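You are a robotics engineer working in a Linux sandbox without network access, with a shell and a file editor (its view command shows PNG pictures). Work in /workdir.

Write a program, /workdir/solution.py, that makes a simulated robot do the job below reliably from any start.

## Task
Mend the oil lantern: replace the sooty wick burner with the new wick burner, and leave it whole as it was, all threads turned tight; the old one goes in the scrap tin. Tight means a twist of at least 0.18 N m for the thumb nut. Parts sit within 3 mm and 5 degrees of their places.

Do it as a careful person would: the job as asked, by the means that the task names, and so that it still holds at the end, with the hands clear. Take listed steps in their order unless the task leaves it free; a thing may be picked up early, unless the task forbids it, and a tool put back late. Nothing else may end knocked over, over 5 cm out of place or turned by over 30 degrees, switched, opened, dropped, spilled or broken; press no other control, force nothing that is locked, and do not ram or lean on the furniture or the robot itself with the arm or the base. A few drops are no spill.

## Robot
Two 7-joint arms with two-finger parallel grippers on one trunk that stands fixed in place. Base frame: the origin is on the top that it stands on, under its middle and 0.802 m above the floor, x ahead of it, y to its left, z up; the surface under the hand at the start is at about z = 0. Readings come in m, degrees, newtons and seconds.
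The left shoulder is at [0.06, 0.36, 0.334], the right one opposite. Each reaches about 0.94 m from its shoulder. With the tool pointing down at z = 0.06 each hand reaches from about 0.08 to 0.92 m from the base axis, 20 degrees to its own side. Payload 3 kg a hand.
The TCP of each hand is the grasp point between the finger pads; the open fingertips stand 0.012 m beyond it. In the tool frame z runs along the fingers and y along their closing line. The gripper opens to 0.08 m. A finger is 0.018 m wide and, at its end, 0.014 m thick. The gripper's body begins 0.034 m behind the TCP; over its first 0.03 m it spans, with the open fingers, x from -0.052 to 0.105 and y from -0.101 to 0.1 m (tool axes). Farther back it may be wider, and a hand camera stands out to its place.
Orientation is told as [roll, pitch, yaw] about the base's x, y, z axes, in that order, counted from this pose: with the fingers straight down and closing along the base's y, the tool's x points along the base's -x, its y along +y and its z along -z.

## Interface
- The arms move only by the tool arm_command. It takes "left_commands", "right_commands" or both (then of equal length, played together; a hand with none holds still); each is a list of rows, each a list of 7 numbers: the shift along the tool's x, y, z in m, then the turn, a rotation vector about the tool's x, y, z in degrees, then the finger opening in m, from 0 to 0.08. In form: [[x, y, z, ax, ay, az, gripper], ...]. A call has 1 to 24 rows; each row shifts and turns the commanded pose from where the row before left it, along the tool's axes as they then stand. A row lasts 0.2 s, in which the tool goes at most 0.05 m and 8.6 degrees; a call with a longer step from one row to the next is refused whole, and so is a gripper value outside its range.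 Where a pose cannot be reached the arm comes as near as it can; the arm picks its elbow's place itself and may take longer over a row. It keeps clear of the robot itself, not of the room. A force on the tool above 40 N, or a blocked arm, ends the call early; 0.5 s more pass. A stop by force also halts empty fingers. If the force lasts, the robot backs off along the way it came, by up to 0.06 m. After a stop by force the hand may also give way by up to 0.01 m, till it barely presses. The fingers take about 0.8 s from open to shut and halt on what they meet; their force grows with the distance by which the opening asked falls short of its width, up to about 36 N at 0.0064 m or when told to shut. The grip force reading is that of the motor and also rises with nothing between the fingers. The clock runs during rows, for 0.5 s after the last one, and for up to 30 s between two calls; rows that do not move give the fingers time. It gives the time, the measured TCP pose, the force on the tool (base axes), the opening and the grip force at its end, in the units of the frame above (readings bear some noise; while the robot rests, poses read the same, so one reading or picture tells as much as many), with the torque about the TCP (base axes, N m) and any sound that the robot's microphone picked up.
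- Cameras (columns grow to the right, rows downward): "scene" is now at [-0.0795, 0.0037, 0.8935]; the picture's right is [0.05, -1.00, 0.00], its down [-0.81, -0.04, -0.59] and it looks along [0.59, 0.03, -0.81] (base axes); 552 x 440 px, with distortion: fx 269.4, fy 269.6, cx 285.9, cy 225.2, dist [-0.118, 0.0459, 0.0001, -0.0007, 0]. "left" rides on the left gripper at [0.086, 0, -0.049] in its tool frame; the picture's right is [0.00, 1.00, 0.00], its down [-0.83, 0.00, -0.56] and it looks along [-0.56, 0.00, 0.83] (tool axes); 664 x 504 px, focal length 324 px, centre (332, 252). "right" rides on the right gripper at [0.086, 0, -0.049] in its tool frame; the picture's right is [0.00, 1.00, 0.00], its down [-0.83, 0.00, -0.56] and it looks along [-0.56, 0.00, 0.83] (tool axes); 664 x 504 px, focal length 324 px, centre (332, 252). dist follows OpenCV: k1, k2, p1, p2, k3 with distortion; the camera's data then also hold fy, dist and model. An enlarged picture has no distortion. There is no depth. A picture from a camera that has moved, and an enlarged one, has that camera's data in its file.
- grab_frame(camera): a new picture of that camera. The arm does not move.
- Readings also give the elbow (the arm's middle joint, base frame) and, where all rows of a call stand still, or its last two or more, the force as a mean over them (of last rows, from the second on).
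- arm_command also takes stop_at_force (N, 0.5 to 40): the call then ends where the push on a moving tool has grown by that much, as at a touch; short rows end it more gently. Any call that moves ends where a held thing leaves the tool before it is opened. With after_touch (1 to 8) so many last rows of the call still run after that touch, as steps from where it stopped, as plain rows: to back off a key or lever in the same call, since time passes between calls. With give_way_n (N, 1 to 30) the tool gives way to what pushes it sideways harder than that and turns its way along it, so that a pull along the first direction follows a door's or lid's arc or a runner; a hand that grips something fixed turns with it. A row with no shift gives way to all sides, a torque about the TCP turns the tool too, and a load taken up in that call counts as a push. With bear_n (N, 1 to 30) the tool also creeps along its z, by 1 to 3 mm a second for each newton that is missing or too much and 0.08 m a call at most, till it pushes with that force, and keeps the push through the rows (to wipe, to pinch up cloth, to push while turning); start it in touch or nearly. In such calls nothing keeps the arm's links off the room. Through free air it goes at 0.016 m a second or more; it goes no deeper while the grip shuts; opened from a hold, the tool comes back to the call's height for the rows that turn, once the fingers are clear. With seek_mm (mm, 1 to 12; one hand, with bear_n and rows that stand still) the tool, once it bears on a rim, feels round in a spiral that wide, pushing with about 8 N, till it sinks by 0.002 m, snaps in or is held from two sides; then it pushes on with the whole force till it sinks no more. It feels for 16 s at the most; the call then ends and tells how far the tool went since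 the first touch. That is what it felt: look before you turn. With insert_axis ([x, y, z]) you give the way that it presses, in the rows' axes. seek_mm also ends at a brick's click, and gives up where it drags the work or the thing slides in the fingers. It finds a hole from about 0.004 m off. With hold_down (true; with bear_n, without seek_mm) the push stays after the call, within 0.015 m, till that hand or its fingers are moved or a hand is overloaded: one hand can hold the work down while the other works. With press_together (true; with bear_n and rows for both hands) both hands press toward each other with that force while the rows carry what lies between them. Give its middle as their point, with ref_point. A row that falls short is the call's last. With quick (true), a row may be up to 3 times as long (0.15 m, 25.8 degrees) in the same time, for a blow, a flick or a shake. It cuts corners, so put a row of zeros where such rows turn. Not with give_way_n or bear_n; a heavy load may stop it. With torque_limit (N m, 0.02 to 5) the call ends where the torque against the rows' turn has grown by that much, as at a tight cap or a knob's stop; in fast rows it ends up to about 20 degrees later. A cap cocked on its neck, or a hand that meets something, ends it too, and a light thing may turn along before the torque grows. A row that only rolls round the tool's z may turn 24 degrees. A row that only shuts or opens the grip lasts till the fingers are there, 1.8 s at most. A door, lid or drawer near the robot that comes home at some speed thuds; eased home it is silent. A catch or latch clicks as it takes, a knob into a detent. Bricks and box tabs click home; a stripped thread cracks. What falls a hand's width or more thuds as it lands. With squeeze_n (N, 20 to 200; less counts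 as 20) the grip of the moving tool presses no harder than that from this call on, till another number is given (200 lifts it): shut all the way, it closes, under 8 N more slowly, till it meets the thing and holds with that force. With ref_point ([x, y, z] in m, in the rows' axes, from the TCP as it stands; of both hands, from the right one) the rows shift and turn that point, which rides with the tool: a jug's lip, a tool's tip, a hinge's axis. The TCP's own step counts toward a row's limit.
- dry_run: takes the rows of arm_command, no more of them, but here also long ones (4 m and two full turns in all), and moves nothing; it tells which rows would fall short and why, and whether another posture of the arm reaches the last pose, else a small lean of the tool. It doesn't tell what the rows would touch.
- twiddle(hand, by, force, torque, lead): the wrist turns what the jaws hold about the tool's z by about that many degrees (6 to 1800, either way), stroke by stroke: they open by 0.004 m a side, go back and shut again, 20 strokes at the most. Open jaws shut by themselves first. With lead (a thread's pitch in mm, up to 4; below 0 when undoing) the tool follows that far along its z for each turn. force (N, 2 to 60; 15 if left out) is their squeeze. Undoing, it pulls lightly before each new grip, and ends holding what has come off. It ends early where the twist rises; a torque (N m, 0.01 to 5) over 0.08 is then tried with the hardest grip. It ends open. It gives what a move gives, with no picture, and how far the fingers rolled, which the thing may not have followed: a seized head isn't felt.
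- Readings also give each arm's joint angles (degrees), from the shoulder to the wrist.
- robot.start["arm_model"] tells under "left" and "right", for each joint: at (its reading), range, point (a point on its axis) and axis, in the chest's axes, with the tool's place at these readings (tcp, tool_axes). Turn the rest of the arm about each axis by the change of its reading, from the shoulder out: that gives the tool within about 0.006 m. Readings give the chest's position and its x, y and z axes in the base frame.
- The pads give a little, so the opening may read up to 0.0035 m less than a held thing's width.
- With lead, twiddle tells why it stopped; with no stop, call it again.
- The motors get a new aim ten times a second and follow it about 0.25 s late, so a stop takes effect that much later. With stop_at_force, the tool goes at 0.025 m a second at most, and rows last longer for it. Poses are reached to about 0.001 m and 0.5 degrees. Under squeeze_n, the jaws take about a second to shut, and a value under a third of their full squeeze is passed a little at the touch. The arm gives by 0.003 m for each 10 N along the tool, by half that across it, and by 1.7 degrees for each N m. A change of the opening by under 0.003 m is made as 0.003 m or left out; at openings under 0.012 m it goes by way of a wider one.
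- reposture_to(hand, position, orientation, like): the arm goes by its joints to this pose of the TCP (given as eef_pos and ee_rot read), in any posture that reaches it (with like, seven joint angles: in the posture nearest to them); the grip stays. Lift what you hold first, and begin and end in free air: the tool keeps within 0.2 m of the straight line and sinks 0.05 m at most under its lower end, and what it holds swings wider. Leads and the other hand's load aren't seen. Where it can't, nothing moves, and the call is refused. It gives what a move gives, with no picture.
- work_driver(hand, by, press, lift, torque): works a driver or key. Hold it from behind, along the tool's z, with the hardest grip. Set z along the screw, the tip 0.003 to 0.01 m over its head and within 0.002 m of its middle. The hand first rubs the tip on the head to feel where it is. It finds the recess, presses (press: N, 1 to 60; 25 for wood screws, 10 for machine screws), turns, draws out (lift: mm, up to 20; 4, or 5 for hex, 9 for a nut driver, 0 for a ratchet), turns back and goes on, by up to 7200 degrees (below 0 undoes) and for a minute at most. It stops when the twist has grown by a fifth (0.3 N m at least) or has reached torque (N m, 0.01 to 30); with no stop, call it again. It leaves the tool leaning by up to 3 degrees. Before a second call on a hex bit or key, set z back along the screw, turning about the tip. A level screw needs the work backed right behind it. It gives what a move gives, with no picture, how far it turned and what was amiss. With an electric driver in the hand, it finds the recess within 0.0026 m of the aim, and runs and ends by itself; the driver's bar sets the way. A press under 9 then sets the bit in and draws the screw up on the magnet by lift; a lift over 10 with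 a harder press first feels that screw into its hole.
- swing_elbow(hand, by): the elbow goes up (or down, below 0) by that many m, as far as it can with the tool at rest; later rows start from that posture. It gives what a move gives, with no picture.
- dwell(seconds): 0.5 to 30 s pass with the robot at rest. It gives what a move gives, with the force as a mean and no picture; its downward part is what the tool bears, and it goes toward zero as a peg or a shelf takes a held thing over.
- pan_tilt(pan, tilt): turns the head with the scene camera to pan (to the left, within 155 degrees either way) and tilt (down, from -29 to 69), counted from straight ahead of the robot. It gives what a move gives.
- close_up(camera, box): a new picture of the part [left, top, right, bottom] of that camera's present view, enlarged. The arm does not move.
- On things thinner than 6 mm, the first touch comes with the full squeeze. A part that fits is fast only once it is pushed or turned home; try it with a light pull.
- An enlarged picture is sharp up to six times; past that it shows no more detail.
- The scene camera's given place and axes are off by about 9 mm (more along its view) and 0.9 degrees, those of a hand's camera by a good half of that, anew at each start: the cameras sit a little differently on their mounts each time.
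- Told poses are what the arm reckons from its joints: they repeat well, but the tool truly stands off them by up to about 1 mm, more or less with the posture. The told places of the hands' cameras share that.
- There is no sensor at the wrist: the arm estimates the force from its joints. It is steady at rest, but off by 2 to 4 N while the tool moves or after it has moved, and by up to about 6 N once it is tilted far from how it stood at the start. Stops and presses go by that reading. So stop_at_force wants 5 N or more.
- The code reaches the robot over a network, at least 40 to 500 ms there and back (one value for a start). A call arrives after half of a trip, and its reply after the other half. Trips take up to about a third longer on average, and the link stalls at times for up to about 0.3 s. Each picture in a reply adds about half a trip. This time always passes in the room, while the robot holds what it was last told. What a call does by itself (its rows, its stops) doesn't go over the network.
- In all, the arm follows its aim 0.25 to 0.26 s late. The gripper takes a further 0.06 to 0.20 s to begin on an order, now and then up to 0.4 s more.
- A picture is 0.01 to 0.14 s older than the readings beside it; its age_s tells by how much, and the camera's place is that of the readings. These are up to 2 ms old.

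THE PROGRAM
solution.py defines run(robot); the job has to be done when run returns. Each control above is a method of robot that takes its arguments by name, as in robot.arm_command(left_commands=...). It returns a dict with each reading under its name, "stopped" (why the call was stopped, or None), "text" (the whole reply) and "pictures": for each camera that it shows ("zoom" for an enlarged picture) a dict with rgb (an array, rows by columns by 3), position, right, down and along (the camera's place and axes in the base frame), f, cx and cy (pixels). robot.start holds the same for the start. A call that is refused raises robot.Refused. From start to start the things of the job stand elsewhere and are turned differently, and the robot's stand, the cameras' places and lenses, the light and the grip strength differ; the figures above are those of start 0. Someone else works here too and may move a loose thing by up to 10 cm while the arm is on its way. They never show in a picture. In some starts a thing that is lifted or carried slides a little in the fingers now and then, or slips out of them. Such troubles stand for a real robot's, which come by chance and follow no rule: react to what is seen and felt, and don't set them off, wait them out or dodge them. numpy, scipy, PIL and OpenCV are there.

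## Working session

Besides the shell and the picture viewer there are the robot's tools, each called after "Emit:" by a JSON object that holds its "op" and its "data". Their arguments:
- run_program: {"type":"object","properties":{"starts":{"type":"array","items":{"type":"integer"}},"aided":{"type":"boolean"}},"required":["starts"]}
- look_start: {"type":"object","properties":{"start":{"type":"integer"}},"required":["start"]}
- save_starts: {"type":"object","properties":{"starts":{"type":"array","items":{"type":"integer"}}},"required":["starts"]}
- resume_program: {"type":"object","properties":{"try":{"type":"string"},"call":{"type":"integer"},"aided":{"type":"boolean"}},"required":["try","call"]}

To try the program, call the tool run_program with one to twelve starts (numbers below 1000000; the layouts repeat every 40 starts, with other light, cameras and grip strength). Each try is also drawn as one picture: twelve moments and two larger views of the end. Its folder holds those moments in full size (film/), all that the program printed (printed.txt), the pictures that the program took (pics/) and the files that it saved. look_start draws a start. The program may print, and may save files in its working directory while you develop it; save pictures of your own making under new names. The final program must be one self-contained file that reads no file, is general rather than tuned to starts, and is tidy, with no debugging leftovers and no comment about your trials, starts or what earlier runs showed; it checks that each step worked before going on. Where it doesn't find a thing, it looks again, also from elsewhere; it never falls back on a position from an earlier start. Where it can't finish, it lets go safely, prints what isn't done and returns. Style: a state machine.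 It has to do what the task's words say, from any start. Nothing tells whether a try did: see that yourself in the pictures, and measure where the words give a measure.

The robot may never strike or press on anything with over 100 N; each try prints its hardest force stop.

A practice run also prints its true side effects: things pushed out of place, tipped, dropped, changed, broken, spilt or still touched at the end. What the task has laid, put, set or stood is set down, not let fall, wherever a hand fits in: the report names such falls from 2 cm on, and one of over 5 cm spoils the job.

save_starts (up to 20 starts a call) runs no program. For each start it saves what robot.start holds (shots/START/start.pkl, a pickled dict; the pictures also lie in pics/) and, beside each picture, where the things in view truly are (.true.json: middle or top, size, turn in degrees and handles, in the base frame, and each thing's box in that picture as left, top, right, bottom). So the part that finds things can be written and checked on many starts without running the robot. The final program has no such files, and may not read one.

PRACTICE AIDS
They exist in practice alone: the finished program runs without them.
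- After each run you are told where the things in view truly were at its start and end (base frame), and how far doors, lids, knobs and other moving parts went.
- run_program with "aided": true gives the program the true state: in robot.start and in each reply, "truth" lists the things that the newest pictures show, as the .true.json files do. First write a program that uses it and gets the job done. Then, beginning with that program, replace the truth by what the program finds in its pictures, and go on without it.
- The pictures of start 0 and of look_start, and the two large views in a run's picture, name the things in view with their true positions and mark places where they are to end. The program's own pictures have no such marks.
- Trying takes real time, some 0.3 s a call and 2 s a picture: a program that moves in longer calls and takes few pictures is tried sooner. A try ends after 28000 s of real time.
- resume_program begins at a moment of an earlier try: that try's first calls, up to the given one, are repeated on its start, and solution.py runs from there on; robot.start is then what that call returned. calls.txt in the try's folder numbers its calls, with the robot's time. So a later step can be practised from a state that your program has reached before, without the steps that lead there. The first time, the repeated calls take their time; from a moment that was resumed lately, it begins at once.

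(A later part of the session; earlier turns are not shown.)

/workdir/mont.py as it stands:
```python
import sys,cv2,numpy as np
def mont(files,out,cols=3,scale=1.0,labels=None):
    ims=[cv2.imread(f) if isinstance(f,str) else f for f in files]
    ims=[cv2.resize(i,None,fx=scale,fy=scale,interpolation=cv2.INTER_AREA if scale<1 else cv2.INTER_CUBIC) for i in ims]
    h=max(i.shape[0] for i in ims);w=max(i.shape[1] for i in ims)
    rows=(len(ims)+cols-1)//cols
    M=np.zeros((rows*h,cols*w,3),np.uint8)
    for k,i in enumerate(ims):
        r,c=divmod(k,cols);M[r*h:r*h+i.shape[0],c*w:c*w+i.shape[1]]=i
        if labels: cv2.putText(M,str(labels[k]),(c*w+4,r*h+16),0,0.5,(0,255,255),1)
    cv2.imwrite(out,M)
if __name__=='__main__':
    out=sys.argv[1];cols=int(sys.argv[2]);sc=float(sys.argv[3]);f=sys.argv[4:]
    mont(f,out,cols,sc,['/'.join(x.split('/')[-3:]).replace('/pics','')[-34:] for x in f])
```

```bash
cd /workdir; cat dev/hook.py dev/mk.sh dev/ov.py dev/util.py
```

```text
# ======== dev hooks ========
import pickle as _pk, time as _tm, traceback as _tb
np.set_printoptions(precision=4, suppress=True, linewidth=220)
_LOG = open('log.txt', 'w')
_S = dict(n=0, truth=None, recs=[], t=0.0)
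def _log(*a): print(*a, file=_LOG, flush=True)
_print = print
def print(*a, **k):
    _print(*a, **k)
    if 'file' not in k: _print('!!!!', *a, file=_LOG, flush=True)
def _fmt(p): return f"({p[0,3]*1000:.1f},{p[1,3]*1000:.1f},{p[2,3]*1000:.1f}) y{angles(p)[0]:.1f} p{angles(p)[1]:.1f} r{angles(p)[2]:.1f}"
_SH = {'lantern base': 'L', 'new wick burner': 'new', 'glass chimney': 'ch', 'lantern hood': 'hd', 'thumb nut': 'n', 'sooty wick burner': 'old', 'scrap tin': 'tin'}
class _Proxy:
    def __init__(s, r): s._r = r; s.start = r.start; s.Refused = r.Refused; s.last = {}
    def __getattr__(s, name):
        f = getattr(s._r, name)
        def call(**k):
            rep = f(**k); _S['n'] += 1
            if name in ('grab_frame', 'close_up'):
                for p in rep['pictures'].values(): p['n'] = _S['n']
                if 'truth' in rep:
                    _log(f"#{_S['n']} T", ' '.join(f"{_SH[t['name']]}({t['centre'][0]*1000:.0f},{t['centre'][1]*1000:.0f},{t['foot_top_z'][0]*1000:.0f} y{t['yaw']:.0f}{' t%d' % t['tilt'] if t['tilt'] else ''})" for t in rep['truth'] if t['name'] in _SH and 'centre' in t))
                else: _log(f"#{_S['n']} pic")
            else:
                _S['t'] = rep['time_s']
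                if name != 'arm_command': _log(f"#{_S['n']} {name} {k} F{rep.get('right_mean force')} T{rep['right_wrist_torque']}")
            return rep
        return call
_vi = View.__init__
def _view_init(s, picture, mount, grey):
    _vi(s, picture, mount, grey); s.n = picture.get('n', 0); s.grey = grey
View.__init__ = _view_init
_send = Hand.send
def _send2(s, **o):
    aim = s.aim.copy(); n = len(s.rows); r = _send(s, **o); rep = s.reply
    extra = ' | '.join(l for l in rep['text'].split('\n') if not l.startswith(('chest', 'head', 'left', 'right', 'time')))
    _log(f"#{_S['n']} {rep['time_s']:.0f}s {s.side[0]} {n}r {_fmt(aim)} e{np.round((s.pose-aim)[:3,3]*1000,1)} {np.round(angles(s.pose)-angles(aim),1)} F{s.reading('ft_force')} Tz{s.reading('wrist_torque')[2]} w{s.reading('width')*1000:.1f}/{s.gap*1000:.0f} {o or ''} {extra[:150]}")
    return r
Hand.send = _send2
_depth = [0]
def _wrapfit(f, name):
    def g(views, shape, *a, **k):
        _depth[0] += 1; t0 = _tm.process_time()
        try: r = f(views, shape, *a, **k)
        finally: _depth[0] -= 1
        if not _depth[0]:
            who = _tb.extract_stack()[-2].name
            _log(f"    [{len(_S['recs'])}] {who}.{name} {[v.n for v in views]} {_fmt(r.pose)} q{r.quality:.2f} {_tm.process_time()-t0:.1f}s")
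            _S['recs'].append(dict(who=who, name=name, views=[dict(n=v.n, camera=v.camera, told=v.told, grey=v.grey, screens=[h.corners for h in v.screens]) for v in views], shape=[tuple(p) for p in shape], args=a, kw=k, pose=r.pose, q=r.quality))
        return r
    return g
fit = _wrapfit(fit, 'fit'); locate = _wrapfit(locate, 'locate'); search = _wrapfit(search, 'search')
def _wrapstate(name):
    f = getattr(Job, name)
    def g(s):
        _log(f"== {name.upper()} {s.tasks[0].thing.name if s.tasks else ''} t={_S['t']:.0f} call {_S['n']}")
        r = f(s)
        if name == 'calibrate': _log('mount', _fmt(s.mount))
        if name == 'take_stock': _log('spots', [t.spot for t in s.things], 'clutter', len(s.clutter))
        return r
    setattr(Job, name, g)
for _st in State:
    if _st is not State.DONE: _wrapstate(_st.name.lower())
_sh = Job.see_held
def _sh2(s, *a, **k):
    r = _sh(s, *a, **k); _log('      grasp', _fmt(s.grasp)); return r
Job.see_held = _sh2
def run(robot):
    try: Job(_Proxy(robot)).run()
    except Exception:
        _log(_tb.format_exc()); raise
    finally: _pk.dump(_S['recs'], open('recs.pkl', 'wb'))
#!/bin/sh
cd /workdir/dev && cat core.py hook.py > ../solution.py && python3 -m py_compile ../solution.py && echo built
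# overlay recorded fits: python3 ov.py run cols scale rec[,rec..]   (rec or rec:viewindex, or pN for a bare picture)
import sys,json,glob,pickle,cv2,numpy as np
from core import *
sys.path.insert(0,'/workdir')
from mont import mont
np.set_printoptions(precision=4,suppress=True,linewidth=200)
def rundir(r): return sorted(glob.glob(f'/workdir/runs/{r}*'))[0]
def picture(run,n):
    f=[x for x in glob.glob(f'{run}/pics/{n:03d}_*.png') if 'left' not in x and 'scene' not in x][0]
    p=json.load(open(f[:-3]+'json'));p['rgb']=cv2.imread(f)[:,:,::-1];return p
def mkview(run,d):
    v=View(picture(run,d['n']),inv(d['told'])@d['camera'],d['grey']);v.screens=[Hull(c) for c in d['screens']];return v
def recs(run): return pickle.load(open(run+'/recs.pkl','rb'))
def draw(v,shape,pose,scale=2,label=''):
    im=cv2.resize((np.clip(v.rgb*185,0,255)).astype(np.uint8)[:,:,::-1],None,fx=scale,fy=scale,interpolation=cv2.INTER_CUBIC)
    for cue,X,N in v.outline(shape,pose):
        f=v.pixels(carry(pose,X));o,s=v.edges(cue,f,N,2)
        for p,oo,ss in zip(f,o,s):
            cv2.circle(im,tuple(np.round(((p+.5)*scale-.5)*8).astype(int)),12,(0,0,255) if not ss else (255,0,255) if abs(oo)>1.2 else (255,255,0),-1,cv2.LINE_AA,3)
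    cv2.putText(im,label,(8,36),0,1.1,(0,255,255),2)
    return im
if __name__=='__main__':
    ims=[]
    for spec in sys.argv[3:]:
        r,items=spec.split('/');run=rundir(r);R=recs(run)
        for it in items.split(','):
            if it[0]=='p':
                im=cv2.resize(picture(run,int(it[1:]))['rgb'][:,:,::-1].copy(),None,fx=2,fy=2);cv2.putText(im,f'{r} {it}',(8,36),0,1.1,(0,255,255),2);ims.append(im);continue
            i,k=(it.split(':')+['0'])[:2];rec=R[int(i)];d=rec['views'][int(k)]
            ims.append(draw(mkview(run,d),[Part(*p) for p in rec['shape']],rec['pose'],label=f"{r} [{i}] {rec['who']} #{d['n']} q{rec['q']:.2f}"))
    mont(ims,'/workdir/v/m1.png',int(sys.argv[1]),float(sys.argv[2]))
import pickle,glob,sys,numpy as np,cv2
sys.path.insert(0,'/workdir')
from mont import mont
np.set_printoptions(precision=4,suppress=True,linewidth=200)
def load(run,idx=None):
    F=sorted(glob.glob(f'/workdir/runs/{run}/s[0-9]*.pkl'))
    D={int(f.split('/')[-1][1:].split('_')[0]):f for f in F}
    if isinstance(idx,int): return pickle.load(open(D[idx],'rb'))
    return [pickle.load(open(D[i],'rb')) for i in (idx or sorted(D))]
def wb(rgb):
    g=rgb[:340].reshape(-1,3).astype(np.float32);mx=g.max(1);sat=(mx-g.min(1))/(mx+1)
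    m=(sat<0.2)&(mx>110)&(mx<250)
    return np.median(g[m],0)
def th(d,name): return [t for t in d['truth'] if t['name']==name and 'centre' in t]
```

```bash
cd /workdir/dev; python3 ov.py 3 0.45 021/148,150,151,162,163,164; cut -c1-210 ../runs/021_start1/log.txt | sed -n 1,110p
```

```text
== SURVEY first thumb nut t=0 call 0
#1 4s l 15r (420.0,470.0,420.0) y0.0 p0.0 r0.0 e[-0.7 -0.  -0.3] [0. 0. 0.] F[1.2 1.2 1.5] Tz-0.05 w80.0/80  
#2 6s r 7r (470.0,-330.0,420.0) y0.0 p0.0 r0.0 e[-0.1 -0.1 -0.4] [0. 0. 0.] F[ 0.9  0.5 -0.5] Tz-0.28 w80.0/80  
#3 T L(691,-180,10 y62) new(713,-441,10 y78) ch(691,-180,50 y62) hd(691,-180,151 y62) n(667,-226,155 y62) n(716,-134,155 y62) old(691,-180,50 y62)
#4 7s r 2r (470.0,-330.0,420.0) y0.0 p0.0 r0.0 e[ 0.1 -0.  -0.4] [0. 0. 0.] F[ 0.8  0.2 -0.5] Tz-0.28 w80.0/80  
#5 T L(691,-180,10 y62) new(713,-441,10 y78) ch(691,-180,50 y62) hd(691,-180,151 y62) n(667,-226,155 y62) n(716,-134,155 y62) old(691,-180,50 y62)
#6 9s r 9r (470.0,-150.0,420.0) y0.0 p0.0 r0.0 e[ 0.2  0.1 -0.2] [ 0.   0.  -0.1] F[ 0.5 -0.8 -0.2] Tz-0.12 w80.0/80  
#7 T L(691,-180,10 y62) new(713,-441,10 y78) ch(691,-180,50 y62) hd(691,-180,151 y62) n(667,-226,155 y62) n(716,-134,155 y62) old(691,-180,50 y62)
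#8 12s r 9r (470.0,30.0,420.0) y0.0 p0.0 r0.0 e[-0.2  0.3 -0.3] [ 0.   0.  -0.1] F[ 0.4 -1.5  2.9] Tz-0.24 w80.0/80  
#9 T L(691,-180,10 y62) new(713,-441,10 y78) ch(691,-180,50 y62) hd(691,-180,151 y62) n(667,-226,155 y62) n(716,-134,155 y62) old(691,-180,50 y62)
    [0] survey.locate [5, 7, 9] (637.5,-163.8,10.0) y-0.2 p0.0 r0.0 q0.37 0.6s
    [1] survey.search [7] (688.3,-173.6,10.0) y62.0 p0.0 r0.0 q0.76 4.2s
== CALIBRATE first thumb nut t=12 call 9
#10 20s r 12r (708.8,-117.2,290.0) y-20.0 p0.0 r0.0 e[ 0.3 -0.1 -0.8] [ 0.1  0.1 -0. ] F[0.3 0.1 1.3] Tz-0.11 w80.0/80  
#11 T L(691,-180,10 y62) new(713,-441,10 y78) ch(691,-180,50 y62) hd(691,-180,151 y62) n(667,-226,155 y62) n(716,-134,155 y62) old(691,-180,50 y62) tin(657,163,10 y89)
    [2] calibrate.search [11] (691.1,-174.2,10.0) y62.5 p0.0 r0.0 q0.84 0.3s
#12 23s r 13r (729.6,-220.2,290.0) y40.0 p0.0 r0.0 e[-0.3 -0.2  0.1] [0.1 0.  0. ] F[2.  0.1 0.2] Tz-0.09 w80.0/80  
#13 T L(691,-180,10 y62) new(713,-441,10 y78) ch(691,-180,50 y62) hd(691,-180,151 y62) n(667,-226,155 y62) n(716,-134,155 y62) old(691,-180,50 y62)
#14 27s r 14r (634.7,-194.7,270.0) y110.0 p0.0 r0.0 e[-0.2 -0.2 -0.1] [-0.2  0.2  0. ] F[ 0.9 -0.6  0.7] Tz-0.08 w80.0/80  
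#15 T L(691,-180,10 y62) new(713,-441,10 y78) ch(691,-180,50 y62) hd(691,-180,151 y62) n(667,-226,155 y62) n(716,-134,155 y62) old(691,-180,50 y62) tin(657,163,10 y89)
#16 30s r 15r (682.4,-125.0,270.0) y190.0 p0.0 r0.0 e[ 0.1 -0.4  0. ] [ 0.  -0.2  0.2] F[-0.5 -0.2  0.4] Tz-0.06 w80.0/80  
#17 T L(691,-180,10 y62) new(713,-441,10 y78) ch(691,-180,50 y62) hd(691,-180,151 y62) n(667,-226,155 y62) n(716,-134,155 y62) old(691,-180,50 y62) tin(657,163,10 y89)
#18 33s r 9r (691.1,-174.3,230.0) y160.0 p0.0 r0.0 e[-0.2 -0.2  0.3] [-0.1  0.1 -0.1] F[0.4 0.8 1.7] Tz-0.11 w80.0/80  
#19 T L(691,-180,10 y62) new(713,-441,10 y78) ch(691,-180,50 y62) hd(691,-180,151 y62) n(667,-226,155 y62) n(716,-134,155 y62) old(691,-180,50 y62) tin(657,163,10 y89)
#20 37s r 15r (691.1,-174.3,230.0) y85.0 p0.0 r0.0 e[ 0.2 -0.  -0.5] [0.1 0.  0.1] F[-0.3 -0.5  0.1] Tz-0.29 w80.0/80  
#21 T L(691,-180,10 y62) new(713,-441,10 y78) ch(691,-180,50 y62) hd(691,-180,151 y62) n(667,-226,155 y62) n(716,-134,155 y62) old(691,-180,50 y62) tin(657,163,10 y89)
#22 40s r 14r (691.1,-174.3,230.0) y10.0 p0.0 r0.0 e[ 0.5  0.1 -0.6] [0.  0.1 0. ] F[0.1 0.3 1.3] Tz-0.18 w80.0/80  
#23 T L(691,-180,10 y62) new(713,-441,10 y78) ch(691,-180,50 y62) hd(691,-180,151 y62) n(667,-226,155 y62) n(716,-134,155 y62) old(691,-180,50 y62) tin(657,163,10 y89)
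    [3] calibrate.fit [11, 13, 15, 17, 19, 21, 23] (691.4,-179.0,10.0) y61.8 p0.0 r0.0 q0.93 1.0s
mount (-2.8,2.0,-0.5) y0.4 p-0.3 r-0.1
== TAKE_STOCK first thumb nut t=40 call 23
    [4] take_stock.fit [5, 7, 9] (639.9,-167.1,10.0) y-0.5 p0.0 r0.0 q0.54 0.0s
    [5] take_stock.search [5, 7, 9] (659.7,166.4,10.0) y89.3 p0.0 r0.0 q0.55 1.1s
    [6] take_stock.search [5, 7, 9] (713.2,-440.3,10.0) y0.0 p0.0 r0.0 q0.60 0.3s
spots [array([ 0.6325, -0.4371,  0.01  ]), array([ 0.5623, -0.4565,  0.01  ]), array([ 0.5635, -0.3265,  0.01  ]), array([0.6665, 0.0126, 0.01  ]), None, None] clutter 1060
== NEXT_TASK first thumb nut t=40 call 23
== UNSCREW first thumb nut t=40 call 23
#24 44s r 2r (691.1,-174.3,230.0) y10.0 p0.0 r0.0 e[ 0.5  0.1 -0.7] [0.  0.1 0. ] F[0.1 0.4 1.3] Tz-0.18 w35.5/36  
#25 46s r 6r (666.8,-224.8,226.5) y16.8 p0.0 r0.0 e[ 0.5  0.  -0.5] [-0.1  0.   0. ] F[0.3 0.8 0.4] Tz-0.22 w35.5/36  
#26 T L(691,-180,10 y62) new(713,-441,10 y78) ch(691,-180,50 y62) hd(691,-180,151 y62) n(667,-226,155 y62) n(716,-134,155 y62) old(691,-180,50 y62) tin(657,163,10 y89)
    [7] see_lantern.fit [26] (691.6,-178.9,10.0) y61.7 p0.0 r0.0 q0.84 0.1s
#27 T L(691,-180,10 y62) new(713,-441,10 y78) ch(691,-180,50 y62) hd(691,-180,151 y62) n(667,-226,155 y62) n(716,-134,155 y62) old(691,-180,50 y62) tin(657,163,10 y89)
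    [8] see_lantern.fit [27] (691.5,-178.9,10.0) y61.7 p0.0 r0.0 q0.82 0.1s
    [9] centre_on.fit [27] (666.9,-224.7,154.5) y61.7 p0.0 r0.0 q0.84 0.0s
#28 50s r 16r (666.9,-224.8,169.5) y16.7 p0.0 r0.0 e[-0.1 -0.1 -0.4] [-0.   0.1 -0. ] F[-0.9 -0.7  3. ] Tz-0.06 w35.5/36 {'stop_at_force': 8} 
#29 T L(691,-180,10 y62) new(713,-441,10 y78) ch(691,-180,50 y62) hd(691,-180,151 y62) n(667,-226,155 y62) n(716,-134,155 y62) old(691,-180,50 y62) tin(657,163,10 y89)
    [10] see_lantern.fit [29] (691.0,-179.1,10.0) y61.9 p0.0 r0.0 q0.79 0.1s
    [11] centre_on.fit [29] (666.8,-224.9,154.3) y61.9 p0.0 r0.0 q0.71 0.0s
#30 52s r 2r (666.8,-224.9,169.3) y16.9 p0.0 r0.0 e[-0.  -0.  -0.1] [-0.2  0.1 -0. ] F[-0.8 -0.6  2.9] Tz-0.06 w35.5/36  
#31 53s r 2r (666.8,-224.9,169.3) y16.9 p0.0 r0.0 e[-0.  -0.5 -0.2] [-0.2  0.1 -0. ] F[-0.8 -2.7  3.2] Tz-0.08 w24.5/0 {'squeeze_n': 200} 
#32 54s r 5r (666.8,-224.9,169.3) y106.9 p0.0 r0.0 e[-0.5 -0.3  0. ] [0.3 0.  0. ] F[ 0.  -1.5  2.2] Tz0.0 w24.3/0  
#33 56s r 2r (666.8,-224.9,169.3) y106.9 p0.0 r0.0 e[-0.5 -0.2  0. ] [0.2 0.  0. ] F[0.2 0.1 1.9] Tz-0.05 w36.5/36  
#34 57s r 5r (666.8,-224.9,169.3) y16.9 p0.0 r0.0 e[-0.2  0.5 -0.1] [-0.1  0.   0.1] F[-0.3 -1.4  0.9] Tz-0.01 w36.5/36  
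#35 T L(691,-180,10 y62) new(713,-441,10 y78) ch(691,-180,50 y62) hd(691,-180,151 y62) n(667,-226,156 y152) n(716,-134,155 y62) old(691,-180,50 y62) tin(657,163,10 y89)
    [12] see_lantern.fit [35] (691.5,-178.4,10.0) y62.2 p0.0 r0.0 q0.63 0.1s
    [13] centre_on.fit [35] (666.6,-224.5,154.8) y62.2 p0.0 r0.0 q0.71 0.0s
#36 58s r 2r (666.6,-224.5,169.8) y17.2 p0.0 r0.0 e[-0.   0.  -0.6] [-0.2  0.   0.1] F[-0.3 -1.8  0.8] Tz-0.02 w36.5/36  
#37 60s r 2r (666.6,-224.5,169.8) y17.2 p0.0 r0.0 e[-0.  -0.9 -0.7] [-0.2  0.1 -0. ] F[-1.  -3.4  1.7] Tz0.01 w24.3/0 {'squeeze_n': 200} 
#38 61s r 5r (666.6,-224.5,169.8) y107.2 p0.0 r0.0 e[-0.5 -0.7 -0.5] [ 0.2 -0.1  0. ] F[-1.5 -4.   1.5] Tz-0.13 w24.3/0  
#39 62s r 2r (666.6,-224.5,169.8) y107.2 p0.0 r0.0 e[-0.3 -0.4 -0.5] [ 0.2 -0.1  0. ] F[-1.  -1.9 -0.2] Tz-0.02 w36.5/36  
#40 64s r 5r (666.6,-224.5,169.8) y17.2 p0.0 r0.0 e[ 0.3 -0.5 -0.1] [-0.2  0.1  0.1] F[-0.7  0.   1.6] Tz-0.15 w36.5/36  
#41 T L(691,-180,10 y62) new(713,-441,10 y78) ch(691,-180,50 y62) hd(691,-180,151 y62) n(666,-226,156 y-117) n(716,-134,155 y62) old(691,-180,50 y62) tin(657,163,10 y89)
    [14] see_lantern.fit [41] (691.1,-178.7,10.0) y61.9 p0.0 r0.0 q0.66 0.1s
    [15] centre_on.fit [41] (666.2,-224.6,155.0) y61.9 p0.0 r0.0 q0.71 0.0s
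#42 65s r 2r (666.2,-224.7,170.0) y16.8 p0.0 r0.0 e[-0.1 -0.3 -0.5] [-0.1  0.1  0.1] F[ 0.2 -0.1  0.6] Tz-0.11 w36.5/36  
#43 66s r 2r (666.2,-224.7,170.0) y16.8 p0.0 r0.0 e[-0.1 -1.  -0.7] [-0.1  0.1 -0. ] F[-0.7 -2.8  0.3] Tz-0.12 w24.5/0 {'squeeze_n': 200} 
#44 68s r 5r (666.2,-224.7,170.0) y106.9 p0.0 r0.0 e[-0.1 -1.  -0.5] [0.  0.1 0.1] F[-0.9 -4.2  2.1] Tz-0.26 w24.5/0  
#45 69s r 2r (666.2,-224.7,170.0) y106.9 p0.0 r0.0 e[-0.   0.2 -0.4] [0.  0.1 0.1] F[ 0.9 -0.5  1. ] Tz-0.2 w35.5/36  
#46 71s r 5r (666.2,-224.7,170.0) y16.8 p0.0 r0.0 e[-0.  -0.5 -0.6] [-0.   0.1 -0. ] F[-0.3 -0.9  1.2] Tz-0.11 w35.5/36  
#47 T L(691,-180,10 y62) new(713,-441,10 y78) ch(691,-180,50 y61) hd(691,-180,151 y62) n(666,-226,156 y-27) n(716,-134,155 y62) old(691,-180,50 y62) tin(657,163,10 y89)
    [16] see_lantern.fit [47] (690.8,-178.9,10.0) y61.7 p0.0 r0.0 q0.68 0.1s
    [17] centre_on.fit [47] (665.9,-224.7,155.2) y61.7 p0.0 r0.0 q0.69 0.0s
#48 72s r 2r (665.9,-224.7,170.2) y16.7 p0.0 r0.0 e[ 0.3 -0.3 -0.8] [ 0.2  0.1 -0. ] F[-0.3 -1.   1.1] Tz-0.12 w35.5/36  
#49 73s r 2r (665.9,-224.7,170.2) y16.7 p0.0 r0.0 e[ 0.2 -0.9  0. ] [ 0.2  0.2 -0.1] F[-1.6 -2.3  1.6] Tz-0.13 w24.3/0 {'squeeze_n': 200} 
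#50 75s r 5r (665.9,-224.7,170.2) y106.7 p0.0 r0.0 e[-0.3 -0.5  0.3] [0.2 0.2 0.1] F[-1.1 -4.3  1.9] Tz-0.08 w24.3/0  
#51 76s r 2r (665.9,-224.7,170.2) y106.7 p0.0 r0.0 e[-0.1  0.1 -0.3] [0.3 0.2 0. ] F[ 0.9 -0.8  0.9] Tz-0.04 w36.3/36  
#52 77s r 5r (665.9,-224.7,170.2) y16.7 p0.0 r0.0 e[-0.  -0.4 -0.4] [-0.1  0.1 -0.1] F[-0.9  0.7  0.2] Tz-0.1 w36.3/36  
#53 T L(691,-180,10 y61) new(713,-441,10 y78) ch(691,-179,50 y61) hd(691,-180,151 y61) n(666,-226,156 y64) n(716,-134,155 y61) old(691,-180,50 y61) tin(657,163,10 y89)
    [18] see_lantern.fit [53] (691.0,-178.5,10.0) y61.7 p0.0 r0.0 q0.70 0.1s
    [19] centre_on.fit [53] (666.0,-224.4,155.5) y61.7 p0.0 r0.0 q0.70 0.0s
#54 79s r 2r (666.0,-224.4,170.5) y16.7 p0.0 r0.0 e[ 0.2  0.2 -0.1] [ 0.   0.1 -0.1] F[-1.   0.1 -0.7] Tz-0.09 w36.3/36  
#55 80s r 2r (666.0,-224.4,170.5) y16.7 p0.0 r0.0 e[ 0.  -1.1 -0.1] [ 0.   0.2 -0.1] F[-0.3 -2.   1.5] Tz-0.16 w24.5/0 {'squeeze_n': 200} 
#56 82s r 5r (666.0,-224.4,170.5) y106.7 p0.0 r0.0 e[-0.8 -0.6  0.2] [ 0.3 -0.1 -0.1] F[-3.6 -0.5  1.7] Tz-0.17 w24.5/0  
#57 83s r 2r (666.0,-224.4,170.5) y106.7 p0.0 r0.0 e[-0.8 -0.6  0.2] [ 0.5 -0.1 -0.1] F[0.  0.2 0.2] Tz-0.18 w35.5/36  
#58 85s r 5r (666.0,-224.4,170.5) y16.7 p0.0 r0.0 e[-0.1  0.  -0.6] [-0.3  0.   0. ] F[ 0.9 -0.3  2.7] Tz-0.23 w35.5/36  
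#59 T L(690,-180,10 y62) new(713,-441,10 y78) ch(690,-179,50 y61) hd(690,-180,151 y62) n(666,-226,157 y154) n(715,-134,155 y62) old(690,-180,50 y61) tin(657,163,10 y89)
    [20] see_lantern.fit [59] (690.4,-178.9,10.0) y61.8 p0.0 r0.0 q0.70 0.1s
    [21] centre_on.fit [59] (665.6,-224.8,155.6) y61.8 p0.0 r0.0 q0.69 0.0s
#60 86s r 2r (665.6,-224.7,170.6) y16.8 p0.0 r0.0 e[ 0.3  0.2 -0.9] [-0.2  0.   0. ] F[ 1.1 -0.3  2.4] Tz-0.23 w35.5/36  
#61 87s r 2r (665.6,-224.7,170.6) y16.8 p0.0 r0.0 e[ 0.5 -1.1  0.2] [-0.3  0.  -0.1] F[ 0.9 -2.9  3. ] Tz-0.24 w24.1/0 {'squeeze_n': 200} 
#62 89s r 5r (665.6,-224.7,170.6) y106.8 p0.0 r0.0 e[-0.4 -0.6  0.6] [0.2 0.2 0.1] F[-4.1 -3.8  4.4] Tz-0.25 w24.1/0  
#63 90s r 2r (665.6,-224.7,170.6) y106.8 p0.0 r0.0 e[-0.5 -0.5  0.6] [0.3 0.3 0.1] F[-0.3 -1.8  1.6] Tz-0.26 w36.1/36  
#64 92s r 5r (665.6,-224.7,170.6) y16.8 p0.0 r0.0 e[ 0.4 -0.2 -0.2] [-0.1  0.2 -0.1] F[ 0.3 -0.1  2.2] Tz-0.12 w36.1/36  
#65 T L(690,-180,10 y61) new(713,-441,10 y78) ch(690,-179,50 y61) hd(690,-180,151 y61) n(665,-226,157 y-115) n(715,-135,155 y61) old(690,-180,50 y61) tin(657,163,10 y89)
    [22] see_lantern.fit [65] (690.5,-178.8,10.0) y61.7 p0.0 r0.0 q0.65 0.1s
    [23] centre_on.fit [65] (665.4,-224.7,156.0) y61.7 p0.0 r0.0 q0.67 0.0s
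#66 93s r 2r (665.3,-224.7,171.0) y16.7 p0.0 r0.0 e[ 0.2 -0.4  0.1] [ 0.2  0.2 -0.1] F[ 1.5 -1.   0.7] Tz-0.27 w36.1/36  
#67 94s r 2r (665.3,-224.7,171.0) y16.7 p0.0 r0.0 e[ 0.2 -1.   0.1] [ 0.1  0.3 -0.1] F[ 1.2 -2.8  0.9] Tz-0.23 w24.5/0 {'squeeze_n': 200} 
#68 96s r 5r (665.3,-224.7,171.0) y106.7 p0.0 r0.0 e[-0.3 -0.7  0.3] [-0.1  0.   0.1] F[-1.5 -3.6  1.1] Tz-0.18 w24.5/0  
#69 97s r 2r (665.3,-224.7,171.0) y106.7 p0.0 r0.0 e[-0.1  0.2  0.3] [-0.1  0.   0.1] F[-0.7 -0.9  1.7] Tz-0.23 w35.5/36  
#70 99s r 5r (665.3,-224.7,171.0) y16.7 p0.0 r0.0 e[ 0.1 -0.1 -0.2] [-0.1  0.1  0.1] F[-0.4 -0.3  1.1] Tz-0.11 w35.5/36  
#71 T L(690,-180,10 y61) new(713,-441,10 y78) ch(690,-179,50 y61) hd(690,-180,151 y61) n(665,-226,157 y-25) n(715,-135,155 y61) old(690,-180,50 y61) tin(657,163,10 y89)
    [24] see_lantern.fit [71] (690.0,-179.1,10.0) y61.5 p0.0 r0.0 q0.68 0.1s
    [25] centre_on.fit [71] (665.2,-224.8,156.0) y61.5 p0.0 r0.0 q0.68 0.0s
#72 100s r 2r (665.2,-224.8,171.0) y16.5 p0.0 r0.0 e[ 0.5 -0.3 -0.5] [0.3 0.1 0.1] F[-0.6  0.   1.2] Tz-0.11 w35.5/36  
#73 101s r 2r (665.2,-224.8,171.0) y16.5 p0.0 r0.0 e[ 0.6 -0.7 -0.3] [-0.3  0.1  0. ] F[ 1.5 -1.8  0.7] Tz-0.21 w23.9/0 {'squeeze_n': 200} 
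#74 103s r 5r (665.2,-224.8,171.0) y106.5 p0.0 r0.0 e[-0.4 -0.3 -0.3] [0.3 0.3 0.1] F[-3.  -1.8  2. ] Tz-0.26 w23.9/0  
#75 104s r 2r (665.2,-224.8,171.0) y106.5 p0.0 r0.0 e[ 0.5 -0.5 -0.3] [-0.2  0.2  0.1] F[-0.2  1.   0.5] Tz-0.23 w35.9/36  
#76 105s r 5r (665.2,-224.8,171.0) y16.5 p0.0 r0.0 e[0.4 0.4 0. ] [-0.1  0.2 -0.1] F[-1.2  0.2  1.1] Tz-0.25 w35.9/36  
#77 T L(690,-180,10 y61) new(713,-441,10 y78) ch(690,-180,50 y61) hd(690,-180,151 y61) n(665,-226,157 y68) n(715,-135,155 y61) old(690,-180,50 y61) tin(657,163,10 y89)Traceback (most recent call last):
  File "/workdir/dev/ov.py", line 30, in <module>
    ims.append(draw(mkview(run,d),[Part(*p) for p in rec['shape']],rec['pose'],label=f"{r} [{i}] {rec['who']} #{d['n']} q{rec['q']:.2f}"))
                    ~~~~~~^^^^^^^
  File "/workdir/dev/ov.py", line 12, in mkview
    v=View(picture(run,d['n']),inv(d['told'])@d['camera'],d['grey']);v.screens=[Hull(c) for c in d['screens']];return v
           ~~~~~~~^^^^^^^^^^^^
  File "/workdir/dev/ov.py", line 9, in picture
    f=[x for x in glob.glob(f'{run}/pics/{n:03d}_*.png') if 'left' not in x and 'scene' not in x][0]
      ~~~~~~~~~~~~~~~~~~~~~~~~~~~~~~~~~~~~~~~~~~~~~~~~~~~~~~~~~~~~~~~~~~~~~~~~~~~~~~~~~~~~~~~~~~~^^^
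IndexError: list index out of range
```

View /workdir/v/m1.png

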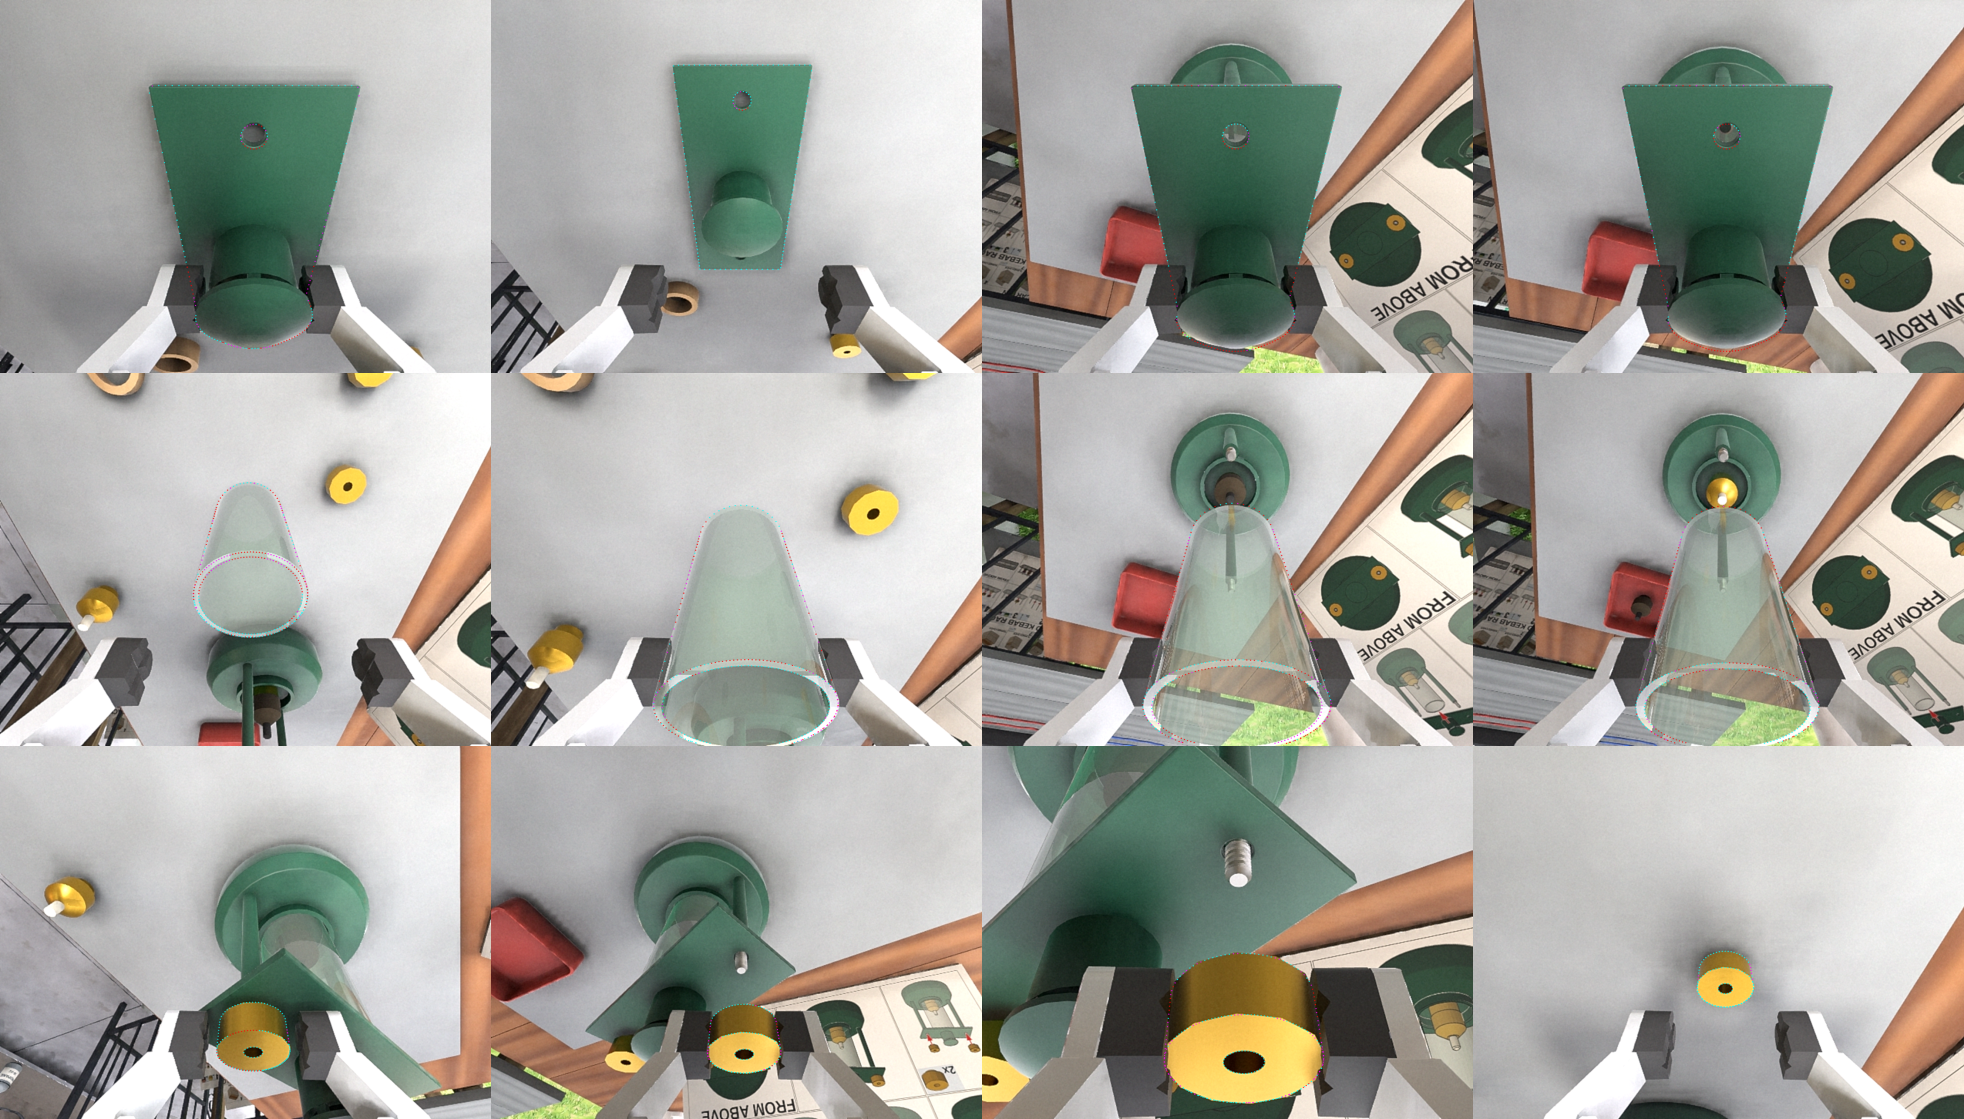

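```bash
cd /workdir/runs/021_start1; ls; ls pics | grep png | tr '\n' ' '; echo; head -5 calls.txt; tail -3 calls.txt; du -sh .; df -h /workdir | tail -1
```

```text
calls.txt
film
film.png
log.txt
pics
printed.txt
recs.pkl
solution.py
000_left.png 000_right.png 000_scene.png 004_right.png 006_right.png 008_right.png 011_right.png 014_right.png 016_right.png 019_right.png 021_right.png 024_right.png 026_right.png 029_right.png 033_right.png 034_right.png 036_right.png 044_right.png 051_right.png 058_right.png 065_right.png 073_right.png 080_right.png 087_right.png 094_right.png 102_right.png 109_right.png 116_right.png 123_right.png 129_right.png 136_right.png 143_right.png 150_right.png 157_right.png 163_right.png 170_right.png 177_right.png 183_right.png 190_right.png 197_right.png 203_right.png 210_right.png 219_right.png 228_right.png 229_right.png 231_right.png 238_right.png 244_right.png 251_right.png 257_right.png 264_right.png 270_right.png 277_right.png 283_right.png 289_right.png 296_right.png 302_right.png 309_right.png 315_right.png 321_right.png 328_right.png 334_right.png 340_right.png 347_right.png 353_right.png 359_right.png 366_right.png 372_right.png 378_right.png 385_right.png 391_right.png 397_right.png 406_right.png 416_right.png 423_right.png 432_right.png 441_right.png 445_right.png 449_right.png 458_right.png 465_right.png 479_right.png 482_right.png 489_right.png 492_right.png 501_right.png 505_right.png 507_right.png 509_right.png 513_right.png 515_right.png 517_right.png 519_right.png 523_right.png 525_right.png 527_right.png 530_right.png 534_right.png 536_right.png 538_right.png 540_right.png 544_right.png 547_right.png 552_right.png 554_right.png 556_right.png 559_right.png 563_right.png 565_right.png 567_right.png 569_right.png 
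1 3.6 s arm_command
2 5.6 s arm_command
3 5.7 s grab_frame
4 6.7 s arm_command
5 6.8 s grab_frame
514 744.5 s grab_frame
515 747.0 s arm_command
516 747.0 s grab_frame
59M	.
/dev/vda        252G  2.1G   80G   3% /
```

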